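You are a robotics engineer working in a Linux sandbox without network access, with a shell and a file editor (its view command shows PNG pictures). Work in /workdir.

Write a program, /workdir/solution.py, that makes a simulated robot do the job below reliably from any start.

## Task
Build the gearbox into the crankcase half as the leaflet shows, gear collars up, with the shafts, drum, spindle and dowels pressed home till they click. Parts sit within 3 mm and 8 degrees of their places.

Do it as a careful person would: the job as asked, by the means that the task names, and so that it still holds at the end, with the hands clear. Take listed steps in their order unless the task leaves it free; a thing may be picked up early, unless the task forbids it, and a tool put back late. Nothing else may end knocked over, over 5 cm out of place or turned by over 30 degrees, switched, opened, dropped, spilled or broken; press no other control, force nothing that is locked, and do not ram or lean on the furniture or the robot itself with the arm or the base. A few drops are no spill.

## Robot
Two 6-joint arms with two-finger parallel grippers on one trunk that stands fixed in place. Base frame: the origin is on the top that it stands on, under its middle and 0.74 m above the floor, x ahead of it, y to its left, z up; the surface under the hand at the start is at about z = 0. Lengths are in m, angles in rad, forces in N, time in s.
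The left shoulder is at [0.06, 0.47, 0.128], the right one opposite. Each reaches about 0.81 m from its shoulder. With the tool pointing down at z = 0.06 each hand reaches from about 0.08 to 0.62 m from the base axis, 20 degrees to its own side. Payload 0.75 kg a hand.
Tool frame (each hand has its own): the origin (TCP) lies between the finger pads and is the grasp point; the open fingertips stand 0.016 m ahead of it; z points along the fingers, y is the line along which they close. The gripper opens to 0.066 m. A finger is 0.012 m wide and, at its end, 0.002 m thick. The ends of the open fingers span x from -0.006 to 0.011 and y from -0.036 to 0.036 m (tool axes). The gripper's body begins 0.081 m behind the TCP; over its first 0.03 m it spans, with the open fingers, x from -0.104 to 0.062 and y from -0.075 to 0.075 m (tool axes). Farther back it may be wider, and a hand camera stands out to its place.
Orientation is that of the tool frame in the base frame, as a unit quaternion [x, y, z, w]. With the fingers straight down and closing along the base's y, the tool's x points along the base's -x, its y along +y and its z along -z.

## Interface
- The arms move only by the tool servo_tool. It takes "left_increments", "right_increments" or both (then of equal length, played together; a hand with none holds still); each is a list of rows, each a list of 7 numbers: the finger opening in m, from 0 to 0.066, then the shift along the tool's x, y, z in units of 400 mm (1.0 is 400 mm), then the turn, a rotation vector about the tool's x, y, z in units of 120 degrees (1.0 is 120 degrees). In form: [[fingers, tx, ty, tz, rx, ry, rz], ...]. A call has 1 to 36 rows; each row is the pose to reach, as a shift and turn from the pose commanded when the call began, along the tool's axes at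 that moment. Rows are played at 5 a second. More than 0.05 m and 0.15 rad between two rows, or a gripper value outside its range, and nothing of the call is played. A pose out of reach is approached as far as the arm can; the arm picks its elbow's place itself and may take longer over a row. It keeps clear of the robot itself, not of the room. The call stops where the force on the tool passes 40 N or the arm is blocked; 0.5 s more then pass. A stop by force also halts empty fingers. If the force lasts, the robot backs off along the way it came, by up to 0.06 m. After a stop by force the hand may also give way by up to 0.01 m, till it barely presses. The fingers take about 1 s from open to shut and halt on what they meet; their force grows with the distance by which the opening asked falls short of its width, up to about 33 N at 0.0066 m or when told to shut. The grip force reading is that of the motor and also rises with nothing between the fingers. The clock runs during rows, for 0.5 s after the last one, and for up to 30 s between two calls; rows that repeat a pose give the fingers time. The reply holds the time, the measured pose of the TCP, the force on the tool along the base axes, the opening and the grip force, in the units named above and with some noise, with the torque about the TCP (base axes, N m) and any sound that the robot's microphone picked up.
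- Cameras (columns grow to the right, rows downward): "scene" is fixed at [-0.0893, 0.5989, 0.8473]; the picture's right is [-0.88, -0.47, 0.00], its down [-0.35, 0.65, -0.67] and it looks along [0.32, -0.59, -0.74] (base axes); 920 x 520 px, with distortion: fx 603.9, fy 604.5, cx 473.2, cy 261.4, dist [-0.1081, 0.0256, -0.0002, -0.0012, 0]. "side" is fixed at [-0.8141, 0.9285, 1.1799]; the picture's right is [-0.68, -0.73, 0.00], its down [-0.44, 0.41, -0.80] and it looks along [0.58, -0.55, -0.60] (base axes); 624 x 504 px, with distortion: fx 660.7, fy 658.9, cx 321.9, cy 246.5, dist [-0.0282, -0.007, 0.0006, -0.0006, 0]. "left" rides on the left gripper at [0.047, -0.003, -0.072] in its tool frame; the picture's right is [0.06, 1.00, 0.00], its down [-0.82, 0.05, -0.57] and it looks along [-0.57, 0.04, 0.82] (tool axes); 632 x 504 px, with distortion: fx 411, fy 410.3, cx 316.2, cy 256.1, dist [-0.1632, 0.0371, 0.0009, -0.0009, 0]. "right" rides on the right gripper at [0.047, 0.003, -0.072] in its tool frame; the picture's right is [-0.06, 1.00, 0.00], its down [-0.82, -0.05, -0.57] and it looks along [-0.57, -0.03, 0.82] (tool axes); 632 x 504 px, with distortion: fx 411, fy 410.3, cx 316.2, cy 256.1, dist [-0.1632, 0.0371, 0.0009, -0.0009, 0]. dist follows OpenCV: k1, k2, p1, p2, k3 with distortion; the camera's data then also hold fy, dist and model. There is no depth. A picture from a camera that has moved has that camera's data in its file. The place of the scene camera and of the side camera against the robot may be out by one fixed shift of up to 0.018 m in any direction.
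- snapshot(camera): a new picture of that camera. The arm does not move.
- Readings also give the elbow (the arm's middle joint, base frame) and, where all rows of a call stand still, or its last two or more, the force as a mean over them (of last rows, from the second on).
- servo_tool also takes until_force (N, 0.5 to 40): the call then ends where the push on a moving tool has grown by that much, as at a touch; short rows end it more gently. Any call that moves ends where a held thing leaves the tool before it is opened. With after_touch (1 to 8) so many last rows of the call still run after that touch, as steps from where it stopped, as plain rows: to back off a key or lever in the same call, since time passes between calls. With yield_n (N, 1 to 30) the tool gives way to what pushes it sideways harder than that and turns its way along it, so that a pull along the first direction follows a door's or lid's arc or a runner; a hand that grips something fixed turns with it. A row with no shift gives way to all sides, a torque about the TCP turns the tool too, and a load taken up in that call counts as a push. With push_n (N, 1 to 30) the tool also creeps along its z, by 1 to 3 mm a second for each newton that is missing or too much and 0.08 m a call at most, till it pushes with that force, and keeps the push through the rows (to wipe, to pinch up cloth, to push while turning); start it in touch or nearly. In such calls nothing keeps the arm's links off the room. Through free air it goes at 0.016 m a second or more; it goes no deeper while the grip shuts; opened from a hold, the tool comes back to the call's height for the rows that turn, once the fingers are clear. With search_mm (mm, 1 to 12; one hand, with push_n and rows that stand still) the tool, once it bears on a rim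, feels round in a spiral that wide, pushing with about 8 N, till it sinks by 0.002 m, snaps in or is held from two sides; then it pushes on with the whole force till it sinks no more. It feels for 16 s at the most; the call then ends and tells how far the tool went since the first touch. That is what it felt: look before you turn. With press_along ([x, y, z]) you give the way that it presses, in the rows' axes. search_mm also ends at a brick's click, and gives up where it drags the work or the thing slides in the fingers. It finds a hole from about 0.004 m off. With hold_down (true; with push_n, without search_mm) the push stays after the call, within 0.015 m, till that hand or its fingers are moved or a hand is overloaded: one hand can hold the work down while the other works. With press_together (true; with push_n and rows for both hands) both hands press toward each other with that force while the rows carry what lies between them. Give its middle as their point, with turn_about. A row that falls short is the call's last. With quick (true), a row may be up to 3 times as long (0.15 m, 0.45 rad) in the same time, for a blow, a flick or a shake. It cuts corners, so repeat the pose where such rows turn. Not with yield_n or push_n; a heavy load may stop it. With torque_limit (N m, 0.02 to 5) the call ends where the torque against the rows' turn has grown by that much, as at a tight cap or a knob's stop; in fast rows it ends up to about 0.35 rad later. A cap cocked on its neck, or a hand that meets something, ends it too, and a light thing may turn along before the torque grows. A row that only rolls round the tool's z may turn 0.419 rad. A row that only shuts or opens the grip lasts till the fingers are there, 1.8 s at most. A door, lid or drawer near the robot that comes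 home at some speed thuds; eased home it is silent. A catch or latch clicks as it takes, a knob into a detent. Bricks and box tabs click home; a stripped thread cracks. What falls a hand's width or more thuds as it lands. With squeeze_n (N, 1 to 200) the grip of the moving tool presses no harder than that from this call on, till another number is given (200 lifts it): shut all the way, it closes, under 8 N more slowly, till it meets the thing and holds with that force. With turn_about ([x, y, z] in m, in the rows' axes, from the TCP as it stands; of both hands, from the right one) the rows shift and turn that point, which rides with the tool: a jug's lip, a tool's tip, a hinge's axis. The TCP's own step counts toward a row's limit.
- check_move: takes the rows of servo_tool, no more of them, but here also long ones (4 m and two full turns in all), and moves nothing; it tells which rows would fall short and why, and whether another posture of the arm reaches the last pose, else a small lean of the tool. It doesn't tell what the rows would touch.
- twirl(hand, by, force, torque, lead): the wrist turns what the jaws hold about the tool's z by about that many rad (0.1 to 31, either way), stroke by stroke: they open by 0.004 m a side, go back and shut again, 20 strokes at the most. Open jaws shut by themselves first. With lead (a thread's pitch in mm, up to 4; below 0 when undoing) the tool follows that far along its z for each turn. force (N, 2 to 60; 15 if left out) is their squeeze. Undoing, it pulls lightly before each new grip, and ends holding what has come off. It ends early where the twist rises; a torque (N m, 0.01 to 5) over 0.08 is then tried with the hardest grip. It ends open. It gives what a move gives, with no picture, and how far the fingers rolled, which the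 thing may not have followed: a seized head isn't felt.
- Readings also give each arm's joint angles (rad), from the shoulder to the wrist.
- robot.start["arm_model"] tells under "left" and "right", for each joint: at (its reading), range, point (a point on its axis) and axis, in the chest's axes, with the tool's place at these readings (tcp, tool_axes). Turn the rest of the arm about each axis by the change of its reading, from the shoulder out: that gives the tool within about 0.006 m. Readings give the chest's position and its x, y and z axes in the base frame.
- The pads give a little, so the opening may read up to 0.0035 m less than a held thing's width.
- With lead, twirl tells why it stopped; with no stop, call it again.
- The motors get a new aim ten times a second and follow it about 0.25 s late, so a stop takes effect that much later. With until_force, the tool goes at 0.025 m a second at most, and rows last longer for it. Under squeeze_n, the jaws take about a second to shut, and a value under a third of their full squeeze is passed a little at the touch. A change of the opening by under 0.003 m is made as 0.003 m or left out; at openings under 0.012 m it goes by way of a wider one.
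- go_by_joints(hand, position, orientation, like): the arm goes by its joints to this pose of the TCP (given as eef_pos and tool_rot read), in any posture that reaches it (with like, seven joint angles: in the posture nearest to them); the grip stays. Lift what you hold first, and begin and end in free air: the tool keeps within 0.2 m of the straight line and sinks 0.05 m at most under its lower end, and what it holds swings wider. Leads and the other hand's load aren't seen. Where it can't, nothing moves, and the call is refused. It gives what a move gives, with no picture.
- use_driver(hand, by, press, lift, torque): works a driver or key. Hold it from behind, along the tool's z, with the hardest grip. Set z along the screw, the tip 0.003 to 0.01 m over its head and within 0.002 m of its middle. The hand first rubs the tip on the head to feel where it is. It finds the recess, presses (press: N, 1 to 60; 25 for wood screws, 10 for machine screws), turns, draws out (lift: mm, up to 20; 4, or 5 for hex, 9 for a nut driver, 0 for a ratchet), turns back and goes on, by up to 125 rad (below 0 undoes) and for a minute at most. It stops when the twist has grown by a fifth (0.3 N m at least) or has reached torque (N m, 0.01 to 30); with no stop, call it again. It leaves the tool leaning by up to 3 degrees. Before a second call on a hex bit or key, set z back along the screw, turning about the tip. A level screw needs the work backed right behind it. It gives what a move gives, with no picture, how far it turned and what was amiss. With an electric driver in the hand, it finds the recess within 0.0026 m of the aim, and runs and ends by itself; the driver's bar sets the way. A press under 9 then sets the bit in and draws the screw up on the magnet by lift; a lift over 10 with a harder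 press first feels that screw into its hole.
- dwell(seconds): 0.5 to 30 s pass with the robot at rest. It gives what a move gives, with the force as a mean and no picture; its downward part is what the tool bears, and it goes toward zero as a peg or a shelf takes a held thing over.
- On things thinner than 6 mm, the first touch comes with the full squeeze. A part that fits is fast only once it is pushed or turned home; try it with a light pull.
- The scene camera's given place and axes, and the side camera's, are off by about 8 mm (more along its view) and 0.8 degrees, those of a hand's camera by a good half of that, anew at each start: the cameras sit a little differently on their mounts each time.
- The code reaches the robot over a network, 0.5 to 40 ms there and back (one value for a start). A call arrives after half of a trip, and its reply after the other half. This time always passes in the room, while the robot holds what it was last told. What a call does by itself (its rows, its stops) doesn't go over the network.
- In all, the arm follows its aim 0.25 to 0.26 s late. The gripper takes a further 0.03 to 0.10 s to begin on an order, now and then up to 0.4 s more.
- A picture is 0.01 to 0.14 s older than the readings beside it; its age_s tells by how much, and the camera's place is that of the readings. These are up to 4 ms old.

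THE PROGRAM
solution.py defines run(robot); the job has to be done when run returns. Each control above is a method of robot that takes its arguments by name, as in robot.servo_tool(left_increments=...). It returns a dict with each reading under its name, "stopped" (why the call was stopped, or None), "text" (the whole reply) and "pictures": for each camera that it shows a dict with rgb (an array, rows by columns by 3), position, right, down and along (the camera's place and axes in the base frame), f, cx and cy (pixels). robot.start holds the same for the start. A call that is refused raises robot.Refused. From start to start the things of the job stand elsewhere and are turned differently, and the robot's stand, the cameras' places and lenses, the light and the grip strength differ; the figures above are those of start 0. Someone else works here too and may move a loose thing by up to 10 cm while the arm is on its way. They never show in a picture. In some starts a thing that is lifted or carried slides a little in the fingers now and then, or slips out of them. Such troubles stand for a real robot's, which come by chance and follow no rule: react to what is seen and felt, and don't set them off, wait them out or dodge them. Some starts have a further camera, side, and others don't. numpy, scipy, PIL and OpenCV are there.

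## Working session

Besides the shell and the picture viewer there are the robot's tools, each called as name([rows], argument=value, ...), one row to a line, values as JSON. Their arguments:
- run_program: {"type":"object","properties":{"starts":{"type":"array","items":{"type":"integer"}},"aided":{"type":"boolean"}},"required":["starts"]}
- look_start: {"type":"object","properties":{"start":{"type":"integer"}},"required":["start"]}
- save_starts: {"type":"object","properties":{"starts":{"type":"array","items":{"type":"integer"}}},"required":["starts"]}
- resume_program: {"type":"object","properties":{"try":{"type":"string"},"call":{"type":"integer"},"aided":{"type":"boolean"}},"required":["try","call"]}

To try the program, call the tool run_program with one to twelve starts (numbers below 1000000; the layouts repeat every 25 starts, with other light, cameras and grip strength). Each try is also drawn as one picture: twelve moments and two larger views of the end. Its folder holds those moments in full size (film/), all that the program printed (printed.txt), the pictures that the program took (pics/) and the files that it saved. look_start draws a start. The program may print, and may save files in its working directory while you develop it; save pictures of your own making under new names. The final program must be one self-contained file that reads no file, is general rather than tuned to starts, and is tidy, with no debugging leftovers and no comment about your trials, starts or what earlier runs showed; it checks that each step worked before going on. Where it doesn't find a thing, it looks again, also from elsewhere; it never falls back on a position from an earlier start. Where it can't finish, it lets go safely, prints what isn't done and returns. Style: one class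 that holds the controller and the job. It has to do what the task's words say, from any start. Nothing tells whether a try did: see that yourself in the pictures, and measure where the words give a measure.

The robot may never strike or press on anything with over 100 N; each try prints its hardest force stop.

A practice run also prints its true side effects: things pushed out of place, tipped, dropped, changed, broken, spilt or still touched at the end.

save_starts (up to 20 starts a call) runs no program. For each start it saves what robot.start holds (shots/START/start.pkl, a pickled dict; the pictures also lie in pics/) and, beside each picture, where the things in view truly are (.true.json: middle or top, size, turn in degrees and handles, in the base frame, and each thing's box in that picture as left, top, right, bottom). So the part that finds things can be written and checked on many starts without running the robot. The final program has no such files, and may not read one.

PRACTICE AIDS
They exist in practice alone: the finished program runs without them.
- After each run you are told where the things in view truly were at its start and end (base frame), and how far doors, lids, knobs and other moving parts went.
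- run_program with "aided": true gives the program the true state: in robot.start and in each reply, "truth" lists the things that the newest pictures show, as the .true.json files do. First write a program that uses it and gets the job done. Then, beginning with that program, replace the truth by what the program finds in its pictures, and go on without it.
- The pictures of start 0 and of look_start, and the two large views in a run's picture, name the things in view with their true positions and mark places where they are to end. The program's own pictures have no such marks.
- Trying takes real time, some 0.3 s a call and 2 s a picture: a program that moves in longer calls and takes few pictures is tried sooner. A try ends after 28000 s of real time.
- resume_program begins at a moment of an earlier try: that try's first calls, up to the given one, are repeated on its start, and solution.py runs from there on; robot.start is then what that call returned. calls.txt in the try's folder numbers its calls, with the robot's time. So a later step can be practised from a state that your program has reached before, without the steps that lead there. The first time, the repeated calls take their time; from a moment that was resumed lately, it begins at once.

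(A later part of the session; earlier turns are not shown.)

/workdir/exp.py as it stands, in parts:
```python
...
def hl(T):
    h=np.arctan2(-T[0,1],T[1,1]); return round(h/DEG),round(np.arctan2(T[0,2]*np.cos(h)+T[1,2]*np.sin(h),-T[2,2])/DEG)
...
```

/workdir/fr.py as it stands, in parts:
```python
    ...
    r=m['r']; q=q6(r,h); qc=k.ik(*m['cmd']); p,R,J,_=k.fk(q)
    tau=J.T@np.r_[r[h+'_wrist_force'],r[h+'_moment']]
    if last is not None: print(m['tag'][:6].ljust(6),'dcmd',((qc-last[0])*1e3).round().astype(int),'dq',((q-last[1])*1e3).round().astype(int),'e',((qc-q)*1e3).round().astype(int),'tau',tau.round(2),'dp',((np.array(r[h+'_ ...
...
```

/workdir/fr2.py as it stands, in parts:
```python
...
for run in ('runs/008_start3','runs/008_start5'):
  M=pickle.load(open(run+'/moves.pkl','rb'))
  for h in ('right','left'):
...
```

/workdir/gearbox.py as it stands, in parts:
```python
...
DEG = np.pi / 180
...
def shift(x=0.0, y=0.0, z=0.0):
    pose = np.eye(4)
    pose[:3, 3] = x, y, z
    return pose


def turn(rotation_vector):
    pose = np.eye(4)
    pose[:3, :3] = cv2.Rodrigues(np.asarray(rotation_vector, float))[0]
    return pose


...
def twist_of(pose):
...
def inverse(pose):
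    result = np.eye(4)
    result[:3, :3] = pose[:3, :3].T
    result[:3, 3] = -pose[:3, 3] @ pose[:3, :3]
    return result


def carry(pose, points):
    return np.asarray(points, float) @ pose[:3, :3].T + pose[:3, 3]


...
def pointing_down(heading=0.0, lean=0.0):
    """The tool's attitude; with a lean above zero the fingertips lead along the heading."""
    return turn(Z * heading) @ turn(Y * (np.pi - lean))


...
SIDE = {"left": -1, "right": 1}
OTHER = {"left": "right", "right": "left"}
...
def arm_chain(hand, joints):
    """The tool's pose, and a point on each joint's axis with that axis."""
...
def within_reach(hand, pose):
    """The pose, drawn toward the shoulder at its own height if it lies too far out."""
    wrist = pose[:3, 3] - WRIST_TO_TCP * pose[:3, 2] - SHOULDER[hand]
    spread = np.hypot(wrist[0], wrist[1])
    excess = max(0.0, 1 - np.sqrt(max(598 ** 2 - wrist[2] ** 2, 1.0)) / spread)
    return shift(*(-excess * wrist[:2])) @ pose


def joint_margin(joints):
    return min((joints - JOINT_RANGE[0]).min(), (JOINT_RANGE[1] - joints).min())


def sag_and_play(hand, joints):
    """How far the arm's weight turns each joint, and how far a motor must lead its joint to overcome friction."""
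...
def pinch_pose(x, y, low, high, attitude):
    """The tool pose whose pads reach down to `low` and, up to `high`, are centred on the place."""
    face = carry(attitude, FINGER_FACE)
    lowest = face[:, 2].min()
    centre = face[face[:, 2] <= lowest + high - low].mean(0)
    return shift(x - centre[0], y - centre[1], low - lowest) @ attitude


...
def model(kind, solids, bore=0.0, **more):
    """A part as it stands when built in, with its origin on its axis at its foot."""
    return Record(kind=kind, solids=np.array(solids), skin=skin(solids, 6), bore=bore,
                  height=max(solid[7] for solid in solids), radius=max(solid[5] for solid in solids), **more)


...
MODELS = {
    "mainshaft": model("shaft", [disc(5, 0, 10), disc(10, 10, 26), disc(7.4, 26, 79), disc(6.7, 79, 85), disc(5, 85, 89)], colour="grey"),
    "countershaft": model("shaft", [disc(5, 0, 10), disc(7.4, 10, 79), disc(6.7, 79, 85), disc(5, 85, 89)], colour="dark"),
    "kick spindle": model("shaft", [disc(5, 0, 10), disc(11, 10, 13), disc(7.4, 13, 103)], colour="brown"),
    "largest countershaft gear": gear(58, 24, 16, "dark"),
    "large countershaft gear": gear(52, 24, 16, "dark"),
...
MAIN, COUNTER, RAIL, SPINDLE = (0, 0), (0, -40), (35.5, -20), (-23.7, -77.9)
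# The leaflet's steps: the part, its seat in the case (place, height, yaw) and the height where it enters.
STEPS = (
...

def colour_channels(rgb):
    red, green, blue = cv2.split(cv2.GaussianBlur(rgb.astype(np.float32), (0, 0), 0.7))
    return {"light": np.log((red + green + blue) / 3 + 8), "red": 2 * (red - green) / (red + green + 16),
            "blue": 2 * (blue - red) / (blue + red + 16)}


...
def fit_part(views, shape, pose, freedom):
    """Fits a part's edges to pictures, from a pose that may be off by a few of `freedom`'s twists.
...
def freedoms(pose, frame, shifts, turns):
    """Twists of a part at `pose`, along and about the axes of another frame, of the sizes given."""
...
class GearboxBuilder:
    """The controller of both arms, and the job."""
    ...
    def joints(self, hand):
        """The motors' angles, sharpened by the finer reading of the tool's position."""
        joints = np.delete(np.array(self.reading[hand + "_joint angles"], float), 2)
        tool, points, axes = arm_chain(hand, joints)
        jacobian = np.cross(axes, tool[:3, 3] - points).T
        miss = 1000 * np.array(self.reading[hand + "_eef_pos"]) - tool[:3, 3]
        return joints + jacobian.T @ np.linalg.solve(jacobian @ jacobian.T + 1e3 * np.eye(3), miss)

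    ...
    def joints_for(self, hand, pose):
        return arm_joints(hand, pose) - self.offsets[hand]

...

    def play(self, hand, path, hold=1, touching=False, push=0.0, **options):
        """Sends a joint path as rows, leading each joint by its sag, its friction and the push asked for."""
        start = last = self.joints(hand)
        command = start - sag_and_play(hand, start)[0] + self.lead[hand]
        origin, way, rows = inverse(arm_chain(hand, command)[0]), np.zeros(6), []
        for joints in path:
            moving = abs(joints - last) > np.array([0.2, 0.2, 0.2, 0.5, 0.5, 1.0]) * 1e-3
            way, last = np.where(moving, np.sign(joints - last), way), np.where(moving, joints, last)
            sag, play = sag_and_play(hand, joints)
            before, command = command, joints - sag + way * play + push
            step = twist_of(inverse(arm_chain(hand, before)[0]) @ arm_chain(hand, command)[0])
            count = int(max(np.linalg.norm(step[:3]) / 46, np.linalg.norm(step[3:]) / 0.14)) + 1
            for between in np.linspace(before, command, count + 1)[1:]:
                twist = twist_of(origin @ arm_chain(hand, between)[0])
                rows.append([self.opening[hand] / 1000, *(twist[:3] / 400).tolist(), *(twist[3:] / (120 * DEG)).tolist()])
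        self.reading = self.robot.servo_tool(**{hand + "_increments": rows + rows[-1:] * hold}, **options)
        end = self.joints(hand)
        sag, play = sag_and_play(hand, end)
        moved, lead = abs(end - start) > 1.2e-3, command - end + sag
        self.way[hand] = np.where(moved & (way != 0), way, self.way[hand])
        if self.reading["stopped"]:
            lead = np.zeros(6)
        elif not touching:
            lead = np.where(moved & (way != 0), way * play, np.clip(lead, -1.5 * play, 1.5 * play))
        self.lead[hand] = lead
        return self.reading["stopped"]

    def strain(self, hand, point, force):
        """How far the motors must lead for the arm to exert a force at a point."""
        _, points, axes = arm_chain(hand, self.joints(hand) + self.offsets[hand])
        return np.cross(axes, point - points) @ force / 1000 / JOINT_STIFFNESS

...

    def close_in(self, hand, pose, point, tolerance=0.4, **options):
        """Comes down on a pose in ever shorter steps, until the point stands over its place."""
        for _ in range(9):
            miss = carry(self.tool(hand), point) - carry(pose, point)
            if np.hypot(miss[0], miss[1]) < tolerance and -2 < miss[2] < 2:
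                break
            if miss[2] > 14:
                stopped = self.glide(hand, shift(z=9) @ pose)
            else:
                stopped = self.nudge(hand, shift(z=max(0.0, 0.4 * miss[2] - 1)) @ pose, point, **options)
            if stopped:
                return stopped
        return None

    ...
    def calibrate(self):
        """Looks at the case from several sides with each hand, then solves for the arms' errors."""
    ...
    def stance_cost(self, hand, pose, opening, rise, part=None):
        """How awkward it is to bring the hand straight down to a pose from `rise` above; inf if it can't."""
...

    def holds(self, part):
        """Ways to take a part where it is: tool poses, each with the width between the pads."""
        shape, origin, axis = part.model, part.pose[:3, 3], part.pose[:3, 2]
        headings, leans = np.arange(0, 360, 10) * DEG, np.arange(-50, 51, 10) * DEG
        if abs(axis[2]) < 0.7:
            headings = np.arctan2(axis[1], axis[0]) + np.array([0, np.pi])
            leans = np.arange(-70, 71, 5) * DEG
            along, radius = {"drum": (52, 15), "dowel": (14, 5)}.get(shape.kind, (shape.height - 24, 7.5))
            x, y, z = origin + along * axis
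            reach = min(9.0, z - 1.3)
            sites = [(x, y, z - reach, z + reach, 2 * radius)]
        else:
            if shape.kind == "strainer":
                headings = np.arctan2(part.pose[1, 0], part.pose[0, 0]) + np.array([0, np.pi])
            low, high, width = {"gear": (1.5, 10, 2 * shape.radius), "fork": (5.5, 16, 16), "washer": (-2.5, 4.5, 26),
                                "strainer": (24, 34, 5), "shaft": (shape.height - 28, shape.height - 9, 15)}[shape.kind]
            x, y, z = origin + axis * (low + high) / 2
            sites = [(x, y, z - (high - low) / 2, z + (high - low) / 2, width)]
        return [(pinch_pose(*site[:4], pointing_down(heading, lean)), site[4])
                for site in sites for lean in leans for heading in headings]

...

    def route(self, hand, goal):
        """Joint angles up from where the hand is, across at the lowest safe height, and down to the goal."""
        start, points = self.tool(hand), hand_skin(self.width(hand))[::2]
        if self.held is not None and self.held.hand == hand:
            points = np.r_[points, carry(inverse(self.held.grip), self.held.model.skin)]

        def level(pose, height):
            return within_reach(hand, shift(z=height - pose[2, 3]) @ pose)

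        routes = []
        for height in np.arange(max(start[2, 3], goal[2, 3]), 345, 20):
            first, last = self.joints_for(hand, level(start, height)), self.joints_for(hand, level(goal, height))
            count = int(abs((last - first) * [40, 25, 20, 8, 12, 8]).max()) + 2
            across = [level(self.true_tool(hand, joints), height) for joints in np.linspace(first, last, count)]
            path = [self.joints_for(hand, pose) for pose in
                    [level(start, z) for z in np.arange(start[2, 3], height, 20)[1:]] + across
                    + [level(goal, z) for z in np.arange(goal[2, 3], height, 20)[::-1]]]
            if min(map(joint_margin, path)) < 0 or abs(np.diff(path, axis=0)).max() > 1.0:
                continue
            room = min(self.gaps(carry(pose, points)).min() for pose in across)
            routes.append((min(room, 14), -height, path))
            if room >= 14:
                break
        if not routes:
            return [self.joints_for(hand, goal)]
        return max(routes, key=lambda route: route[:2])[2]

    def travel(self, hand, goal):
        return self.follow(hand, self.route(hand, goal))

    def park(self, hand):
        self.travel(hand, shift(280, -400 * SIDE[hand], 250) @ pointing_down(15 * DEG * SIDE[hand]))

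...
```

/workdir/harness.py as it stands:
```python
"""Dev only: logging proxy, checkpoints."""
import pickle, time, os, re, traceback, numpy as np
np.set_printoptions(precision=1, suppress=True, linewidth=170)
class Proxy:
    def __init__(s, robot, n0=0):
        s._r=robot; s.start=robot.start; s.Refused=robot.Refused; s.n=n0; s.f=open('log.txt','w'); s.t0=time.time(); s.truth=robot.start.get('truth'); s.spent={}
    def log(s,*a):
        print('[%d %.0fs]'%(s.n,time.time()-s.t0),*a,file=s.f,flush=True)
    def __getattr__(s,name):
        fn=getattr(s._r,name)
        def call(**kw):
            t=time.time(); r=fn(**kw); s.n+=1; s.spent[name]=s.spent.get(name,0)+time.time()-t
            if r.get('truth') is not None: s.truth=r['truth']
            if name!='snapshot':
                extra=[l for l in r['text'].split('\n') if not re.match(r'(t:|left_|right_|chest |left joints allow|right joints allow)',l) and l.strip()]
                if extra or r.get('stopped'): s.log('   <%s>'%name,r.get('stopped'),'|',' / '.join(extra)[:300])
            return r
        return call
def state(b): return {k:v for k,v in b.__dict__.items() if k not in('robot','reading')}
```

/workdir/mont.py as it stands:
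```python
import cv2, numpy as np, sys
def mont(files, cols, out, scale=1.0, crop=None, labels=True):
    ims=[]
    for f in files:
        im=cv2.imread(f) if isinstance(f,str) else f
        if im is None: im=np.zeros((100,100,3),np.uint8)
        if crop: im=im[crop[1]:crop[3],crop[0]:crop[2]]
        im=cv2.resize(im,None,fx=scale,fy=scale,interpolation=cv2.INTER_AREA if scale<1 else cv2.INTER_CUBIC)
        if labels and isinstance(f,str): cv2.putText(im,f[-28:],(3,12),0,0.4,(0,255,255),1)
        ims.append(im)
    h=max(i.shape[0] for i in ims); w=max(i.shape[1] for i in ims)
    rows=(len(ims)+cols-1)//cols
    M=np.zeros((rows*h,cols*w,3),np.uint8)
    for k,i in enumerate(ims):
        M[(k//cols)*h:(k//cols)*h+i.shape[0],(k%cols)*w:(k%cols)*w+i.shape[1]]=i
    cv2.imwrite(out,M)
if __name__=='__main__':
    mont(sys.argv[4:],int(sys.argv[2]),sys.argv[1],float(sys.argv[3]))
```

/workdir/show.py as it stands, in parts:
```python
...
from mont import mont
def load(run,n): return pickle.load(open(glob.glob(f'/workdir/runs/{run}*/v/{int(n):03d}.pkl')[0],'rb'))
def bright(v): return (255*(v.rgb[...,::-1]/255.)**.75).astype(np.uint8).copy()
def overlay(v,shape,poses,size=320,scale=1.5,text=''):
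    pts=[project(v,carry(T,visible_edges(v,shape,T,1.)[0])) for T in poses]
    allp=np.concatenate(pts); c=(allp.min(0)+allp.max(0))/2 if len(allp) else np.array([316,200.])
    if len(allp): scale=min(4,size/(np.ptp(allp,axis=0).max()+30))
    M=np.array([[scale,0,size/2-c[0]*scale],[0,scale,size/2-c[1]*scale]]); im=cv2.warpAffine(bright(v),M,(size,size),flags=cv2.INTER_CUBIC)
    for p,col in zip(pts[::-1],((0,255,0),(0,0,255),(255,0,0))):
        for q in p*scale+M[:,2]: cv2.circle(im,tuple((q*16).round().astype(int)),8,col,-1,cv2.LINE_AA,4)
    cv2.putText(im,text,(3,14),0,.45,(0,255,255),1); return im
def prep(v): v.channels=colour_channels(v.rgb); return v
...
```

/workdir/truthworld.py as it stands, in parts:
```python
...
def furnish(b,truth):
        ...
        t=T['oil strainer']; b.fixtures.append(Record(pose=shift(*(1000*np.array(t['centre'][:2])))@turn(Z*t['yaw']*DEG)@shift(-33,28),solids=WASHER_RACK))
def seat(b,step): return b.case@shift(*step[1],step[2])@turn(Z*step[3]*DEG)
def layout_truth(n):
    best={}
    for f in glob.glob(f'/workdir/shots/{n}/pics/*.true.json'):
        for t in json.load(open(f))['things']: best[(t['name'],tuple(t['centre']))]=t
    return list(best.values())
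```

```bash
cd /workdir; df -h . | tail -1; du -sh runs; python - <<'E'
s=open('gearbox.py').read()
a=s.index("# The leaflet's steps"); b=s.index('RIM = ')
s=s[:a]+'''

def stage(name, place, seat, entry, drops=(0,), yaw=0.0):
    """A part's place in the case, the heights of its foot when seated and when entering, and where it may be let go."""
    return Record(name=name, place=place, seat=seat, entry=entry, drops=drops, yaw=yaw * DEG)


STAGES = (
    stage("mainshaft", MAIN, 28, 40, (3,)), stage("countershaft", COUNTER, 28, 40, (3,)),
    stage("largest countershaft gear", COUNTER, 40, 117, (0, 8, 16)),
    stage("small mainshaft gear", MAIN, 56, 117, (0, 8)), stage("large countershaft gear", COUNTER, 56, 117, (0, 8)),
    stage("shift fork", RAIL, 66, 106, yaw=-150.6),
    stage("medium mainshaft gear", MAIN, 72, 117, (0, 8)), stage("small countershaft gear", COUNTER, 72, 117, (0, 8)),
    stage("shift fork", RAIL, 82, 106, yaw=150.6),
    stage("large mainshaft gear", MAIN, 88, 117, (0, 6)), stage("smallest countershaft gear", COUNTER, 88, 117, (0, 6)),
    stage("thrust washer", MAIN, 101, 117, (1, 4)), stage("thrust washer", COUNTER, 101, 117, (1, 4)),
    stage("kick spindle", SPINDLE, 28, 40, (3,)), stage("shift drum", (63, -20), 28, 40, (3,)),
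    stage("kick pinion", SPINDLE, 41, 131, (0, 8, 16, 26)), stage("oil strainer", (-43.2, 22), 22, 44, (0, 5, 10), 90),
    stage("case dowel", (-50, 72), 45, 55, (4, 6)), stage("case dowel", (52, -94), 45, 55, (4, 6)))

'''+s[b:]
a=s.index("    def holds(self"); b=s.index('    def route(self')
s=s[:a]+'''    def holds(self, part, pose):
        """Ways to take a part that is at a pose: tool poses, each with the width between the pads."""
        shape, origin, axis = part.model, pose[:3, 3], pose[:3, 2]
        headings, leans = np.arange(0, 360, 10) * DEG, np.arange(-50, 51, 10) * DEG
        if abs(axis[2]) < 0.7:
            along, radius = {"drum": (54, 15), "dowel": (15.5, 5)}.get(shape.kind, (shape.height - 20, 7.5))
            x, y, z = origin + along * axis
            reach = min(9.0, z - 1.3)
            sites = [(x, y, z - reach, z + reach, 2 * radius, np.arctan2(axis[1], axis[0]) + np.array([0, np.pi]))]
            leans = np.arange(-70, 71, 5) * DEG
        else:
            square = np.arctan2(pose[1, 0], pose[0, 0]) + np.array([0, np.pi])
            spans = {"gear": [(1.5, 10, 2 * shape.radius, headings)], "fork": [(5.5, 16, 16, headings)],
                     "washer": [(-2.5, 4.5, 26, headings)], "shaft": [(shape.height - 28, shape.height - 9, 15, headings)],
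                     "strainer": [(24, 34, 5, square), (24, 34, 36, square + np.pi / 2)]}.get(shape.kind, [])
            sites = [(*(origin + axis * (low + high) / 2)[:2], origin[2] + low, origin[2] + high, *rest) for low, high, *rest in spans]
        return [(pinch_pose(*site, pointing_down(heading, lean)), width)
                for *site, width, headings in sites for lean in leans for heading in headings]

    def best_release(self, hand, part, grip, width, goal, known):
        """The cheapest pose in which to let go of a part held at `grip`, with its cost."""
        count = 1 if goal.fixed else {"fork": 1, "strainer": 2}.get(part.model.kind, 36)
        best = np.inf, None
        for drop in goal.drops:
            for spin in np.arange(count) * 2 * np.pi / count:
                pose = shift(z=drop) @ goal.pose @ turn(Z * spin)
                tool = pose @ grip
                key = hand, *np.round(tool[:3].ravel() * np.tile([20, 20, 20, 0.5], 3)).astype(int)
                if key not in known:
                    known[key] = self.stance_cost(hand, tool, min(66, width + 7), goal.above - pose[2, 3], part)
                best = min(best, (known[key] + 0.5 * (drop - goal.drops[0]), pose), key=lambda option: option[0])
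            if best[0] < 6:
                break
        return best

    def plan(self, part, pose, goal, hands=tuple(SIDE)):
        """The cheapest way to take a part at a pose and bring it straight down to its goal, or None."""
        known, plans = {}, []
        for hand in hands:
            for tool, width in self.holds(part, pose):
                if joint_margin(self.joints_for(hand, tool)) < 0.04:
                    continue
                grip, opening = inverse(pose) @ tool, min(66, width + 14)
                cost, _ = self.best_release(hand, part, grip, width, goal, known)
                if cost < min((plan.cost for plan in plans), default=np.inf):
                    cost += self.stance_cost(hand, tool, opening, 40, part)
                    plans.append(Record(cost=cost, hand=hand, grip=grip, width=width, opening=opening))
        best = min(plans, key=lambda plan: plan.cost, default=None)
        return best if best and best.cost < np.inf else None

    def goal_of(self, stage):
        return Record(pose=self.case @ shift(*stage.place, stage.seat) @ turn(Z * stage.yaw), drops=stage.drops,
                      entry=stage.entry, above=max(stage.entry + 8, 112), fixed=False)

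'''+s[b:]
open('gearbox.py','w').write(s)
s=open('truthworld.py').read()
s=s.replace("def seat(b,step): return b.case@shift(*step[1],step[2])@turn(Z*step[3]*DEG)\n","")
open('truthworld.py','w').write(s)
E
cat > tmp/pl.py <<'E'
import sys; sys.path.insert(0,'/workdir')
from exp import *
import time
class R: start=pickle.load(open('/workdir/shots/3/start.pkl','rb'))
b=GearboxBuilder(R); b.case=shift(375,0,0)
furnish(b,layout_truth(3)+[dict(name='case dowel',centre=[.514,.045,.005],yaw=90,tilt=90),dict(name='case dowel',centre=[.62,-.36,.005],yaw=80,tilt=90)])
for st in STAGES:
    p=next(p for p in b.parts if p.name==st.name and not p.seated); g=b.goal_of(st); t=time.time()
    if st.name in('shift drum','kick pinion','oil strainer','case dowel') or len(sys.argv)>1:
        pl=b.plan(p,p.pose,g)
        if pl:
            c,T=b.best_release(pl.hand,p,pl.grip,pl.width,g,{})
            print(st.name,p.pose[:3,3],pl.hand,'%.1f'%pl.cost,hl(p.pose@pl.grip),'->',hl(T@pl.grip),'%.1f'%c,'z',T[2,3],'w',pl.width,'%.1fs'%(time.time()-t))
        else: print(st.name,p.pose[:3,3],p.pose[:3,2],None,'%.1fs'%(time.time()-t))
    p.pose=g.pose; p.seated=True
E
python tmp/pl.py all
```

```text
/dev/vda        252G  2.4G   79G   3% /
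534M	runs
mainshaft [497. 346.   6.] left 0.9 (90, -10) -> (150, -10) 0.6 z 31.0 w 15 0.9s
countershaft [497. 296.   6.] left 1.4 (-80, 20) -> (-70, 20) 1.0 z 31.0 w 15 0.8s
largest countershaft gear [ 168. -218.    0.] right 1.1 (180, 10) -> (70, 10) 0.8 z 40.0 w 58.0 2.0s
small mainshaft gear [602. 341.   0.] left 1.8 (-30, 20) -> (-70, 20) 1.2 z 56.0 w 26.0 1.1s
large countershaft gear [ 612. -259.    0.] right 2.0 (-120, -20) -> (-100, -20) 1.4 z 56.0 w 52.0 1.2s
shift fork [248.9 312.5   0. ] left 3.6 (70, -30) -> (59, -30) 2.8 z 66.0 w 16 0.4s
medium mainshaft gear [251.   0.   0.] left 2.0 (0, 20) -> (-70, 20) 1.5 z 72.0 w 32.0 2.1s
small countershaft gear [ 199. -353.    0.] right 2.0 (170, 10) -> (70, 10) 1.6 z 72.0 w 46.0 1.6s
shift fork [138.    3.5   0. ] right 2.9 (0, 10) -> (58, 10) 2.4 z 82.0 w 16 0.8s
large mainshaft gear [145.  223.    0.5] left 1.9 (50, 10) -> (-70, 10) 1.6 z 88.0 w 42.0 1.5s
smallest countershaft gear [ 359.  -424.     0.5] right 2.2 (130, 10) -> (70, 10) 1.9 z 88.0 w 37.0 1.5s
thrust washer [ 423. -240.   24.] right 4.8 (40, -10) -> (-90, -10) 3.8 z 105.0 w 26 2.2s
thrust washer [ 413. -295.   24.] right 4.7 (-10, 0) -> (-90, 0) 3.8 z 105.0 w 26 2.4s
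kick spindle [494.2 186.    6. ] left 2.0 (20, 30) -> (-80, 30) 1.3 z 31.0 w 15 0.7s
shift drum [350.2 267.7  15. ] [ 0.7 -0.7  0. ] None 1.0s
kick pinion [514. 103.   0.] left 31.9 (-20, 30) -> (-110, 30) 30.4 z 67.0 w 29.0 3.6s
oil strainer [ 366. -294.   16.] right 7.0 (-11, -30) -> (180, -30) 6.2 z 27.0 w 36 0.3s
case dowel [514.  35.   5.] [0. 1. 0.] None 3.0s
case dowel [ 618.3 -369.8    5. ] right 8.1 (80, -5) -> (120, 85) 7.1 z 51.0 w 10 0.8s
```

```bash
cd /workdir; cat >> gearbox.py <<'E'

    def make_way(self, hand):
        """Parks the other hand, unless it is parked."""
        if np.linalg.norm(self.tool(OTHER[hand])[:3, 3] - [280, 400 * SIDE[hand], 250]) > 25:
            self.park(OTHER[hand])

    # ------------------------------------------------------------ handling

    def refit_resting(self, hand, part):
        """Measures anew where a part rests; tells whether it was found."""
        centre = shift(*carry(part.pose, Z * part.model.height / 2))
        keyed = part.model.kind in ("fork", "strainer") or abs(part.pose[2, 2]) < 0.7
        pose, found = fit_part([self.look(hand)], part.model, part.pose, freedoms(part.pose, centre, (2.5, 2.5, 0), (0, 0, 4 * keyed)))
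        if found > 0.25:
            part.pose = pose
        return found > 0.25

    def refit_held(self, part):
        """Measures anew how a part sits in the fingers; tells whether it was found."""
        view = self.look(part.hand)
        pose = view.tool @ inverse(part.grip)
        pads = view.tool @ shift(z=10)
        pose, found = fit_part([view], part.model, pose, freedoms(pose, pads, (0.8, 0.3, 0.8), (0.5, 2.5, 0.5)))
        if found > 0.25:
            part.grip = inverse(pose) @ view.tool
        return found > 0.25

    def pick(self, part, plan):
        """Takes a part and lifts it clear; tells whether it is in the fingers."""
        hand = plan.hand
        self.make_way(hand)
        self.opening[hand] = max(plan.opening, 50)
        self.travel(hand, shift(z=42) @ part.pose @ plan.grip)
        if not self.refit_resting(hand, part):
            return False
        grasp = part.pose @ plan.grip
        self.opening[hand] = plan.opening
        self.close_in(hand, shift(z=12) @ grasp, Z * 10, 0.8)
        self.close_in(hand, grasp, Z * 10, 0.6)
        self.set_fingers(hand, 0)
        if not -4 < self.width(hand) - plan.width < 2:
            self.set_fingers(hand, plan.opening)
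            self.glide(hand, shift(z=40) @ grasp)
            return False
        part.hand, part.grip, self.held = hand, inverse(part.pose) @ self.tool(hand), part
        self.glide(hand, shift(z=25) @ self.tool(hand), 6)
        return True

    def foot_height(self, part):
        return (self.tool(part.hand) @ inverse(part.grip))[2, 3]

    def insert(self, part, plan, goal):
        """Brings the held part over its place and lowers it home; tells whether it went in."""
        hand = plan.hand
        _, release = self.best_release(hand, part, plan.grip, plan.width, goal, {})
        hover = shift(z=goal.entry + 3 - release[2, 3]) @ release
        self.travel(hand, shift(z=20) @ hover @ part.grip)
        for miss in ((0, 0), (0, 0), (1.5, 0), (-1.5, 0), (0, 1.5), (0, -1.5)):
            self.glide(hand, shift(z=10) @ hover @ part.grip, 5)
            self.refit_held(part)
            self.close_in(hand, shift(*miss) @ hover @ part.grip, inverse(part.grip)[:3, 3])
            depth = max(release[2, 3], goal.entry - 15)
            self.glide(hand, shift(z=depth - self.foot_height(part)) @ self.tool(hand), 2.5, touching=True)
            if self.foot_height(part) < depth + 2.5:
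                self.glide(hand, release @ part.grip, 6, touching=True)
                if self.foot_height(part) < release[2, 3] + 2.5:
                    return True
            self.glide(hand, shift(z=goal.entry + 18 - self.foot_height(part)) @ self.tool(hand), 6)
        return False

    def let_go(self, part, plan, pose):
        hand = part.hand
        self.set_fingers(hand, min(66, plan.width + 7))
        part.pose, self.held = pose, None
        self.glide(hand, within_reach(hand, shift(z=max(135 - self.tool(hand)[2, 3], 30)) @ self.tool(hand)))

    def press_home(self, hand, part):
        """Presses on a part's top with the shut fingertips until it clicks; tells whether it did."""
        top, tip = carry(part.pose, Z * part.model.height), np.array([2.5, 0, 16])
        stances = [shift(*top) @ pointing_down(heading * DEG, lean * DEG) @ shift(*-tip)
                   for lean in (0, 8, -8) for heading in range(0, 360, 15)]
        stance = min(stances, key=lambda pose: self.stance_cost(hand, pose, 0, 30, part))
        self.opening[hand] = 0
        self.travel(hand, shift(z=22) @ stance)
        self.close_in(hand, shift(z=7) @ stance, tip, 0.6)
        self.glide(hand, shift(z=top[2] + 1 - carry(self.tool(hand), tip)[2]) @ self.tool(hand), 2, touching=True)
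        rest, clicked = self.joints(hand), False
        for force in (8, 16, 22, 27, 32):
            self.play(hand, [rest] * 2, 2, touching=True, push=self.strain(hand, top, -Z * force))
            clicked = "heard" in self.reading["text"]
            if clicked or self.reading["stopped"]:
                break
        self.play(hand, [rest], touching=True)
        self.glide(hand, shift(z=30) @ self.tool(hand))
        return clicked
E
cat > exp.py <<'E'
from gearbox import *
from harness import *
from truthworld import *
def hl(T):
    h=np.arctan2(-T[0,1],T[1,1]); return round(h/DEG),round(np.arctan2(T[0,2]*np.cos(h)+T[1,2]*np.sin(h),-T[2,2])/DEG)
class Exp(GearboxBuilder):
    def log(s,*a): s.robot.log(*a)
    def look(s,h):
        v=super().look(h); s.last=v; return v
    def keep(s,tag,part,before,after):
        v=Record(**{k:x for k,x in vars(s.last).items() if k not in('channels','edges','hidden')}); v.tag=tag; v.n=s.robot.n; v.name=part.name; v.expect=before; v.fitted=after
        c=carry(after,[19.5*(part.name=='shift fork'),0,part.model.height/2]); d=twist_of(inverse(s.last.tool)@after@inverse(before)@s.last.tool); msg=''
        ts=[t for t in s.robot.truth or [] if t['name']==part.name]
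        if ts:
            t=min(ts,key=lambda t:np.linalg.norm(1000*np.array(t['centre'])-c)); msg='truth-fit %s tilt %s yaw %s'%(1000*np.array(t['centre'])-c,t['tilt'],t['yaw'])
        s.log('  ',tag,'moved',after[:3,3]-before[:3,3],'rot',d[3:]/DEG,'tilt %.1f'%(np.arccos(after[2,2].clip(-1,1))/DEG),'found %.2f'%FOUND[0],msg)
        os.makedirs('v',exist_ok=True); pickle.dump(v,open('v/%03d.pkl'%v.n,'wb'))
    def refit_resting(s,h,p):
        b=p.pose; r=super().refit_resting(h,p); s.keep('rest',p,b,p.pose); return r
    def refit_held(s,p):
        g=p.grip; r=super().refit_held(p); s.keep('held',p,s.last.tool@inverse(g),s.last.tool@inverse(p.grip)); return r
    def close_in(s,h,T,pt,*a,**k):
        s.trail=[]; r=super().close_in(h,T,pt,*a,**k); e=carry(s.tool(h),pt)-carry(T,pt)
        s.log('   close_in',' '.join('%.1f'%x for x in s.trail),'->',e,'rot',twist_of(s.tool(h)@inverse(T))[3:]/DEG); return r
    def nudge(s,h,T,pt,**k):
        s.trail.append(np.hypot(*(carry(s.tool(h),pt)-carry(T,pt))[:2])); return super().nudge(h,T,pt,**k)
    def glide(s,h,T,*a,**k):
        r=super().glide(h,T,*a,**k)
        if k.get('touching'):
            pt=inverse(s.held.grip)[:3,3] if s.held else Z*16
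            s.log('   touch-glide to z %.1f'%carry(T,pt)[2],'miss',carry(s.tool(h),pt)-carry(T,pt),'F',np.round(s.reading[h+'_wrist_force']))
        return r
    def play(s,h,path,*a,**k):
        q0=s.joints(h); l0=s.lead[h].copy(); w0=s.way[h].copy(); r=super().play(h,path,*a,**k)
        pickle.dump((s.robot.n,h,q0,l0,w0,np.array(path),s.joints(h),k.get('touching',False)),open('moves.pkl','ab'))
        if 'push' in k: s.log('   push',carry(s.tool(h),[2.5,0,16])-s.case[:3,3],'F',np.round(s.reading.get(h+'_mean force',s.reading[h+'_wrist_force'])))
        return r
    def set_fingers(s,h,o,**k):
        T=s.tool(h); super().set_fingers(h,o,**k); s.log('   fingers %.0f -> %.1f'%(o,s.width(h)),'tool moved',s.tool(h)[:3,3]-T[:3,3])
    def report(s,h,p):
        s.look(h); s.keep('after',p,p.pose,p.pose)
import gearbox
FOUND=[0]; _fit=gearbox.fit_part
def _f(*a,**k):
    r=_fit(*a,**k); FOUND[0]=r[1]; return r
gearbox.fit_part=_f
def checkpoint(b,k):
    b.last=None; pickle.dump((k,b.robot.n,state(b)),open('ck%02d.pkl'%k,'wb')); b.log('== checkpoint',k)
def boot(robot,cls,ck=None):
    if ck:
        k,n,st=pickle.load(open('/workdir/runs/'+ck,'rb')); b=cls(Proxy(robot,n)); b.__dict__.update(st); return b,k
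    return cls(Proxy(robot)),None
E
cat > solution.py <<'E'
import sys; sys.path.insert(0,'/workdir')
from exp import *
def run(robot):
    b,k=boot(robot,Exp)
    if k is None:
        b.calibrate(); b.log(b.case[:3,3]); k=0
        furnish(b,layout_truth(3)+[dict(name='case dowel',centre=[.514,.045,.005],yaw=90,tilt=90),dict(name='case dowel',centre=[.62,-.36,.005],yaw=80,tilt=90)])
    for k in range(k,14):
        checkpoint(b,k); st=STAGES[k]; p=next(p for p in b.parts if p.name==st.name and not p.seated); goal=b.goal_of(st)
        pl=b.plan(p,p.pose,goal); b.log(st.name,pl.hand,hl(p.pose@pl.grip))
        if not b.pick(p,pl): b.log('PICK FAILED'); return
        if not b.insert(p,pl,goal): b.log('INSERT FAILED'); return
        b.let_go(p,pl,goal.pose); p.seated=True
        if p.model.kind=='shaft': b.log('click',b.press_home(pl.hand,p))
        b.report(pl.hand,p)
    checkpoint(b,k+1)
E
```

```text
(no output)
```

run_program(starts=[3], aided=true)

```text
start 3: the program ran to its end; ended at 183 s after 113 calls; force stops 0; side effects: gear mainshaft is still touched; picture: runs/013_start3/film.png
truly, at the start (base frame, m): largest countershaft gear middle [0.168, -0.218, 0.008], turned 89.0 degrees; large countershaft gear middle [0.612, -0.259, 0.008], turned -4.0 degrees; small countershaft gear middle [0.199, -0.353, 0.008], turned 31.0 degrees; smallest countershaft gear middle [0.359, -0.424, 0.007], turned 67.0 degrees; small mainshaft gear middle [0.602, 0.341, 0.008], turned -12.0 degrees; medium mainshaft gear middle [0.251, 0.0, 0.008], turned 156.0 degrees; large mainshaft gear middle [0.145, 0.223, 0.007], turned -76.0 degrees; kick pinion middle [0.514, 0.103, 0.005], turned 34.0 degrees; shift fork middle [0.234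, 0.3, 0.008], turned -140.0 degrees; shift fork middle [0.137, 0.023, 0.008], turned 93.0 degrees; thrust washer middle [0.423, -0.24, 0.025], turned -101.0 degrees; thrust washer middle [0.413, -0.295, 0.025], turned -101.0 degrees; oil strainer middle [0.366, -0.294, 0.033], turned -101.0 degrees; mainshaft middle [0.497, 0.346, 0.051], turned -91.0 degrees; countershaft middle [0.497, 0.296, 0.051], turned -91.0 degrees; shift drum middle [0.377, 0.238, 0.015], turned -48.0 degrees
truly, at the end (base frame, m): largest countershaft gear middle [0.168, -0.218, 0.008], turned 89.0 degrees; large countershaft gear middle [0.612, -0.259, 0.008], turned -4.0 degrees; small countershaft gear middle [0.199, -0.353, 0.008], turned 31.0 degrees; smallest countershaft gear middle [0.359, -0.424, 0.007], turned 67.0 degrees; small mainshaft gear middle [0.602, 0.341, 0.008], turned -12.0 degrees; medium mainshaft gear middle [0.251, 0.0, 0.008], turned 156.0 degrees; large mainshaft gear middle [0.145, 0.223, 0.007], turned -76.0 degrees; kick pinion middle [0.514, 0.103, 0.005], turned 34.0 degrees; shift fork middle [0.234, 0.3, 0.008], turned -140.0 degrees; shift fork middle [0.137, 0.023, 0.008], turned 93.0 degrees; thrust washer middle [0.423, -0.24, 0.025], turned -101.0 degrees; thrust washer middle [0.413, -0.295, 0.025], turned -101.0 degrees; oil strainer middle [0.366, -0.294, 0.033], turned -101.0 degrees; mainshaft middle [0.372, -0.002, 0.106], turned -31.0 degrees; countershaft middle [0.495, 0.297, 0.051], turned -90.0 degrees; shift drum middle [0.377, 0.238, 0.015], turned -48.0 degrees
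```

```bash
cd /workdir; cut -c1-200 runs/013_start3/log.txt
```

```text
[34 34s] [374.   -1.2  -0. ]
[34 34s] == checkpoint 0
[34 35s] mainshaft left (90, -10)
[36 38s]    rest moved [-0.7 -1.1  0. ] rot [0. 0. 0.] tilt 0.0 found 0.55 truth-fit [0.7 1.1 0.5] tilt 0 yaw -91.0
[39 40s]    close_in 0.4 0.4 -> [0.1 0.5 0.3] rot [ 0.1 -0.1  0.1]
[41 41s]    close_in 0.5 1.4 -> [-0.4  0.3  1. ] rot [0.1 0.  0.1]
[42 41s]    fingers 0 -> 13.9 tool moved [-0.2 -0.  -1.1]
[47 50s]    held moved [ 5.8 -1.4  0.2] rot [1.1 5.4 0.2] tilt 5.5 found 0.45 truth-fit [-0.9  2.6  2.3] tilt 0 yaw -31.0
[56 54s]    close_in 6.5 4.0 0.5 1.4 0.7 1.6 0.5 0.6 0.6 -> [ 0.3 -0.5  0.3] rot [ 1.6 -2.   0.1]
[57 55s]    touch-glide to z 31.0 miss [ 0.8 -0.9  7.3] F [  8. -12.   3.]
[60 58s]    held moved [ 0.3 -0.5 -0.3] rot [-0.2  0.5 -0. ] tilt 1.0 found 0.35 truth-fit [-1.1  2.4  2.5] tilt 5 yaw -31.0
[69 63s]    close_in 0.7 0.5 1.1 2.5 0.9 1.5 1.9 1.3 -> [-1.4  0.6  1.1] rot [ 0.9  1.2 -0.1]
[70 64s]    touch-glide to z 31.0 miss [ 1.7 -2.3  6.7] F [  8. -15.   3.]
[73 66s]    held moved [-1.   0.4 -0. ] rot [-0.1 -0.7 -0. ] tilt 0.5 found 0.41 truth-fit [-0.3  2.2  2.3] tilt 5 yaw -31.0
[78 69s]    close_in 1.1 1.4 0.9 2.1 2.7 -> [ 0.   0.1 -0.3] rot [-0.4 -0.3  0.2]
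[79 70s]    touch-glide to z 31.0 miss [ 1.6 -0.1  6.2] F [  9. -13.   2.]
[82 72s]    held moved [ 0.5 -0.4 -0.3] rot [-0.1  0.5 -0. ] tilt 1.6 found 0.35 truth-fit [-1.2  2.2  2.3] tilt 4 yaw -31.0
[91 77s]    close_in 0.6 0.4 0.6 0.7 1.7 1.7 1.5 2.6 -> [-0.9  0.3 -4.1] rot [ 1.5  1.1 -0. ]
[92 78s]    touch-glide to z 31.0 miss [ 1.1 -1.4  6.6] F [  7. -10.   2.]
[95 80s]    held moved [-0.  -0.  -0.1] rot [ 0.   0.1 -0. ] tilt 0.1 found 0.34 truth-fit [-1.1  1.8  3.3] tilt 6 yaw -31.0
[98 82s]    close_in 2.2 1.1 1.0 -> [-0.1  0.3 -0.1] rot [ 0.1 -0.5  0.1]
[99 83s]    touch-glide to z 31.0 miss [ 1.  -1.6  7.5] F [  9. -11.   2.]
[102 85s]    held moved [ 0.9 -0.3 -0.1] rot [0.1 0.7 0. ] tilt 1.2 found 0.31 truth-fit [-1.8  2.1  2.7] tilt 5 yaw -31.0
[111 90s]    close_in 2.2 2.6 3.1 2.3 2.3 1.5 1.2 2.2 -> [-0.7  0.4 -1.5] rot [1.1 0.5 0. ]
[112 91s]    touch-glide to z 31.0 miss [ 0.3 -0.3  6.1] F [  8. -14.   4.]
[113 91s] INSERT FAILED
```

```bash
cd /workdir; cat > fits.py <<'E'
"""Dev: overlays of fits. usage: fits.py run n n n"""
import sys
from show import *
ims=[]
ns=sys.argv[2:] or sorted(int(f[-7:-4]) for f in glob.glob(f'/workdir/runs/{sys.argv[1]}*/v/*.pkl'))
for n in ns:
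    v=prep(load(sys.argv[1],n)); ims.append(overlay(v,MODELS[v.name],[v.expect,v.fitted],size=400 if len(ns)<7 else 300,text=f'{n} {v.tag} {v.name}'))
mont(ims,3 if len(ns)<7 else 5,'/workdir/tmp/m.png')
E
python fits.py 013 36 47 60
cat > moves.py <<'E'
import sys,glob,pickle
from gearbox import *
np.set_printoptions(precision=1, suppress=True, linewidth=170, sign='+',formatter={'float':lambda x:'%+5.1f'%x})
def loadall(run):
    out=[]
    for fn in glob.glob(f'/workdir/runs/{run}*/moves.pkl'):
        f=open(fn,'rb')
        while 1:
            try: out.append(pickle.load(f))
            except EOFError: break
    return out
if __name__=='__main__':
    a,b=int(sys.argv[2]),int(sys.argv[3])
    for n,h,q0,l0,w0,path,q1,t in loadall(sys.argv[1]):
        if a<=n<=b: print(n,'way',''.join('-0+'[int(x)+1] for x in w0),'want',1000*(path[-1]-q0),'err',1000*(q1-path[-1]),'T'*t)
    print(q1, 1000*sag_and_play(h,q1)[1])
E
python moves.py 013 46 69; python moves.py 013 103 111
```

```text
46 way +-++-+ want [ +1.2  -5.5 +46.1  -3.4 -35.9  +7.9] err [ -1.3  -3.0  +7.7  +3.3 -10.1  -3.9] 
48 way +-++-+ want [ +0.0 +83.4 -136.7 +16.1 +131.7  +0.0] err [ +0.2  -7.9 +11.2  -1.0  +1.6  +5.0] 
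49 way ++-+++ want [ +0.0 +17.7 -21.0  +0.0  +0.0  -7.2] err [ +0.1  +6.9 -13.9  -1.0  +9.0  +7.2] 
50 way ++-+++ want [ +0.0  +1.4  +0.0  +0.5  +1.3  -6.7] err [ -0.6  +1.1  +1.2  -0.7  +3.4  +1.7] 
51 way ++-++- want [ +0.0  +0.0  -5.2  +1.9  +0.0  -2.7] err [ +0.6  +0.3  +1.6  -3.7  -2.6  -1.3] 
52 way ++-++- want [ +0.0  +0.0  +0.0  +2.4  +0.9  +2.2] err [ -0.2  -0.5  -0.3  +0.5  -5.1  -2.2] 
53 way ++-++- want [ +0.0  +0.0  +0.0  +0.0  +5.6  +2.0] err [ -0.1  +0.8  +0.2  -1.0  +1.1  -0.0] 
54 way ++-+++ want [ +0.0  +0.0  -1.6  +1.2  +0.0  +0.0] err [ +0.3  -0.9  +2.5  -1.1  -4.4  +0.0] 
55 way ++-+++ want [ +0.0  +0.0  +0.0  +0.5  +2.3  +0.0] err [ +0.0  +0.3  -0.9  -0.5  -1.4  +0.0] 
56 way ++-+++ want [ +0.0  +0.0  +0.0  +0.5  +2.2  +0.0] err [ +0.1  -0.2  +0.1  -0.4  -2.0  +0.0] 
57 way ++-+++ want [ +0.0  -3.1 +46.8  -0.1 -43.7  +2.7] err [ -0.4  -3.7 -17.0  -0.0 +13.4  -0.7] T
58 way +-++-+ want [ +0.0  +9.8 -84.2  +0.0 +74.2  -4.6] err [ +0.4  -9.2 +20.0  -1.8 -10.6  +2.6] 
59 way +--++- want [-22.6  -0.6 +13.0 +48.3 -10.5 -22.4] err [ -0.1  +0.0 -17.2  -1.2  +8.4  +3.4] 
61 way --++-- want [ -0.6 +12.1  -3.1  +2.4  +8.6  -4.4] err [ +0.1  -2.2  +6.8  +1.4  -7.7  -4.6] 
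62 way -+-+-- want [ -0.8 +10.3  +0.0  +0.0  -0.7  +4.2] err [ -0.5  -1.4  -2.6  +0.3  +4.2  -4.2] 
63 way -+-+-- want [ +0.0  +5.8  +0.0  +0.7  -3.2  +3.8] err [ -0.4  +5.5  -5.0  -0.9  +6.4  +0.2] 
64 way -+-+-+ want [ +0.0  +0.0  -3.1  +1.7  -0.7  +0.0] err [ +0.6  +0.8  -2.7  +1.6  -6.5  +0.0] 
65 way -+-+-+ want [ -1.3  +0.0  +0.0  +0.0  +8.7  +0.0] err [ +1.1  -1.5  -3.8  -0.1  +1.4  +0.0] 
66 way -+-+++ want [ -1.1  +3.8  +0.0  +0.0  +1.4  +0.0] err [ -0.9  +2.0  -6.5  -2.0  +9.3  +0.0] 
67 way -+-+++ want [ +0.0  +4.5  -5.9  +3.8  +0.0  -2.1] err [ -0.5  +6.9 -21.4  +0.0 +10.2  +2.1] 
68 way -+-+++ want [ +0.0  +4.1  +0.0  +1.0  +5.6  -2.7] err [ +0.4  -4.1 +18.5  -2.9 -11.2  +2.7] 
69 way -+-+++ want [ +0.0  +0.0  -9.5  +2.0  +4.3  -2.2] err [ +0.1  -0.4  -2.9  +3.0  +7.4  -1.8] 
[ +1.0  +0.8  +0.6  -0.0  +1.7  -2.7] [ +4.5 +12.5  +3.0  +2.0  +1.5  +3.0]
103 way ++-++- want [ -3.1 +28.4 -30.3 +10.5 +22.2  -2.4] err [ +2.3  -3.0  +7.8  +3.2  -5.3  +2.4] 
104 way ++-++- want [ +0.0 +13.1  -4.9  -7.9  +0.0  -0.3] err [ -0.1  -8.8  +5.2  +0.9 -11.4  +0.3] 
105 way ++--+- want [ +0.0  +7.7  +0.0  -0.7  +7.1  -0.2] err [ +0.2 +10.2  -2.5  -1.2 +10.3  -1.8] 
106 way ++--+- want [ +0.0  +0.0 -12.6  +0.0  +0.0  +3.6] err [ -0.2  +1.9 -18.7  -0.1  +7.4  -3.6] 
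107 way ++--+- want [ +0.5  +6.4  +0.0  +0.0  +6.4  +2.1] err [ -0.4  -0.2 +14.8  +0.0  -4.5  -2.1] 
108 way ++--+- want [ +0.4  +0.0 -10.6  +0.0  +0.9  +2.1] err [ +0.2  +3.4 -16.7  +0.2  +8.2  -0.1] 
109 way ++--++ want [ +0.0  +4.6  +0.0  -0.7  +3.9  +0.0] err [ -0.9  -4.4 +14.5  +2.4 -15.4  +0.0] 
110 way ++--++ want [ +0.0  +0.0  -4.6  -0.5  +8.0  +0.0] err [ +0.2  +0.2  +4.5  +0.6  +3.8  +0.0] 
111 way ++--++ want [ +0.0  +2.1  -9.6  -1.1  +0.0  +0.0] err [ +0.1  -2.3 +10.5  +1.1  -5.9  +0.0] 
[ +1.0  +0.8  +0.6  -0.0  +1.7  -2.7] [ +4.5 +12.5  +3.0  +2.0  +1.5  +3.0]
```

View /workdir/tmp/m.png

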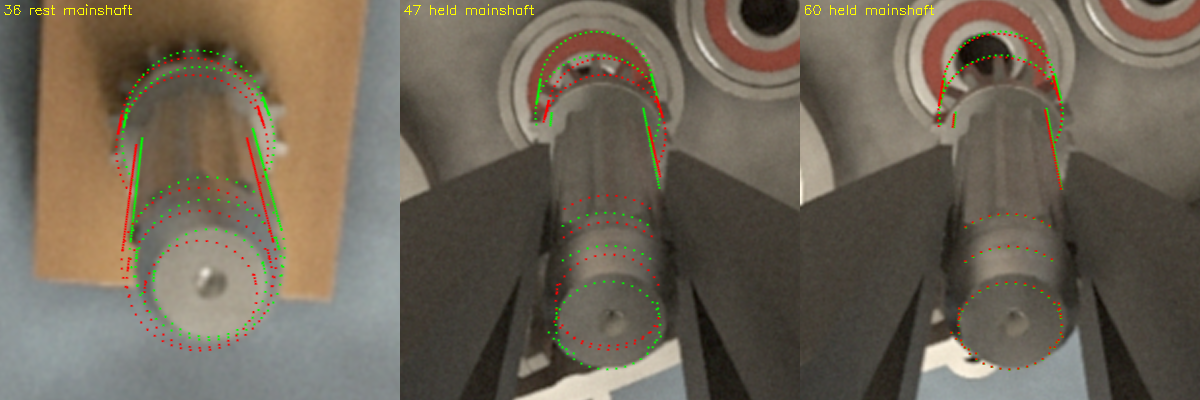

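```bash
cd /workdir; python - <<'E'
s=open('gearbox.py').read()
s=s.replace("origin, way, rows = inverse(arm_chain(hand, command)[0]), np.zeros(6), []","origin, way, rows = inverse(arm_chain(hand, command)[0]), self.idle(hand), []")
s=s.replace("    def strain(self","    def idle(self, hand):\n        return np.zeros(6)\n\n    def strain(self")
open('gearbox.py','w').write(s)
E
cat > solution.py <<'E'
import sys; sys.path.insert(0,'/workdir')
from exp import *
class E2(Exp):
    relax=True
    def idle(s,h): return np.zeros(6) if s.relax else s.way[h].copy()
def run(robot):
    b,k=boot(robot,E2,'013_start3/ck00.pkl')
    furnish(b,[]); rng=np.random.default_rng(0)
    for h,head,lean in (('left',-60,25),('right',70,15)):
        b.make_way(h)
        T=shift(374,-20,130)@pointing_down(head*DEG,lean*DEG); b.travel(h,shift(z=25)@T); pt=carry(inverse(T),[374,-20,110])
        b.log(h,b.joints(h)*100)
        for b.relax in (True,False):
            b.log('relax',b.relax)
            for i in range(4):
                G=shift(*rng.normal(size=2)*1.5)@T
                b.glide(h,shift(z=22)@T); b.glide(h,shift(z=10)@T,5); b.close_in(h,G,pt,0.3)
                b.glide(h,shift(z=-5)@b.tool(h),2.5); b.log('   down5',carry(b.tool(h),pt)-carry(G,pt))
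                b.glide(h,shift(z=-8)@b.tool(h),2.5); b.log('   down8',carry(b.tool(h),pt)-carry(G,pt))
E
```

```text
(no output)
```

resume_program(try="013_start3", call=34)

```text
start 3: the program ran to its end; ended at 305 s after 165 calls; force stops 0; side effects: none; picture: runs/014_start3/film.png
truly, at the start (base frame, m): largest countershaft gear middle [0.168, -0.218, 0.008], turned 89.0 degrees; large countershaft gear middle [0.612, -0.259, 0.008], turned -4.0 degrees; small countershaft gear middle [0.199, -0.353, 0.008], turned 31.0 degrees; smallest countershaft gear middle [0.359, -0.424, 0.007], turned 67.0 degrees; small mainshaft gear middle [0.602, 0.341, 0.008], turned -12.0 degrees; medium mainshaft gear middle [0.251, 0.0, 0.008], turned 156.0 degrees; large mainshaft gear middle [0.145, 0.223, 0.007], turned -76.0 degrees; kick pinion middle [0.514, 0.103, 0.005], turned 34.0 degrees; shift fork middle [0.234, 0.3, 0.008], turned -140.0 degrees; shift fork middle [0.137, 0.023, 0.008], turned 93.0 degrees; thrust washer middle [0.423, -0.24, 0.025], turned -101.0 degrees; thrust washer middle [0.413, -0.295, 0.025], turned -101.0 degrees; oil strainer middle [0.366, -0.294, 0.033], turned -101.0 degrees; mainshaft middle [0.497, 0.346, 0.051], turned -91.0 degrees; countershaft middle [0.497, 0.296, 0.051], turned -91.0 degrees; shift drum middle [0.377, 0.238, 0.015], turned -48.0 degrees
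truly, at the end (base frame, m): largest countershaft gear middle [0.168, -0.218, 0.008], turned 89.0 degrees; large countershaft gear middle [0.612, -0.259, 0.008], turned -4.0 degrees; small countershaft gear middle [0.199, -0.353, 0.008], turned 31.0 degrees; smallest countershaft gear middle [0.359, -0.424, 0.007], turned 67.0 degrees; small mainshaft gear middle [0.602, 0.341, 0.008], turned -12.0 degrees; medium mainshaft gear middle [0.251, 0.0, 0.008], turned 156.0 degrees; large mainshaft gear middle [0.145, 0.223, 0.007], turned -76.0 degrees; kick pinion middle [0.514, 0.103, 0.005], turned 34.0 degrees; shift fork middle [0.234, 0.3, 0.008], turned -140.0 degrees; shift fork middle [0.137, 0.023, 0.008], turned 93.0 degrees; thrust washer middle [0.423, -0.24, 0.025], turned -101.0 degrees; thrust washer middle [0.413, -0.295, 0.025], turned -101.0 degrees; oil strainer middle [0.366, -0.294, 0.033], turned -101.0 degrees; mainshaft middle [0.497, 0.346, 0.051], turned -91.0 degrees; countershaft middle [0.497, 0.296, 0.051], turned -91.0 degrees; shift drum middle [0.377, 0.238, 0.015], turned -48.0 degrees
```

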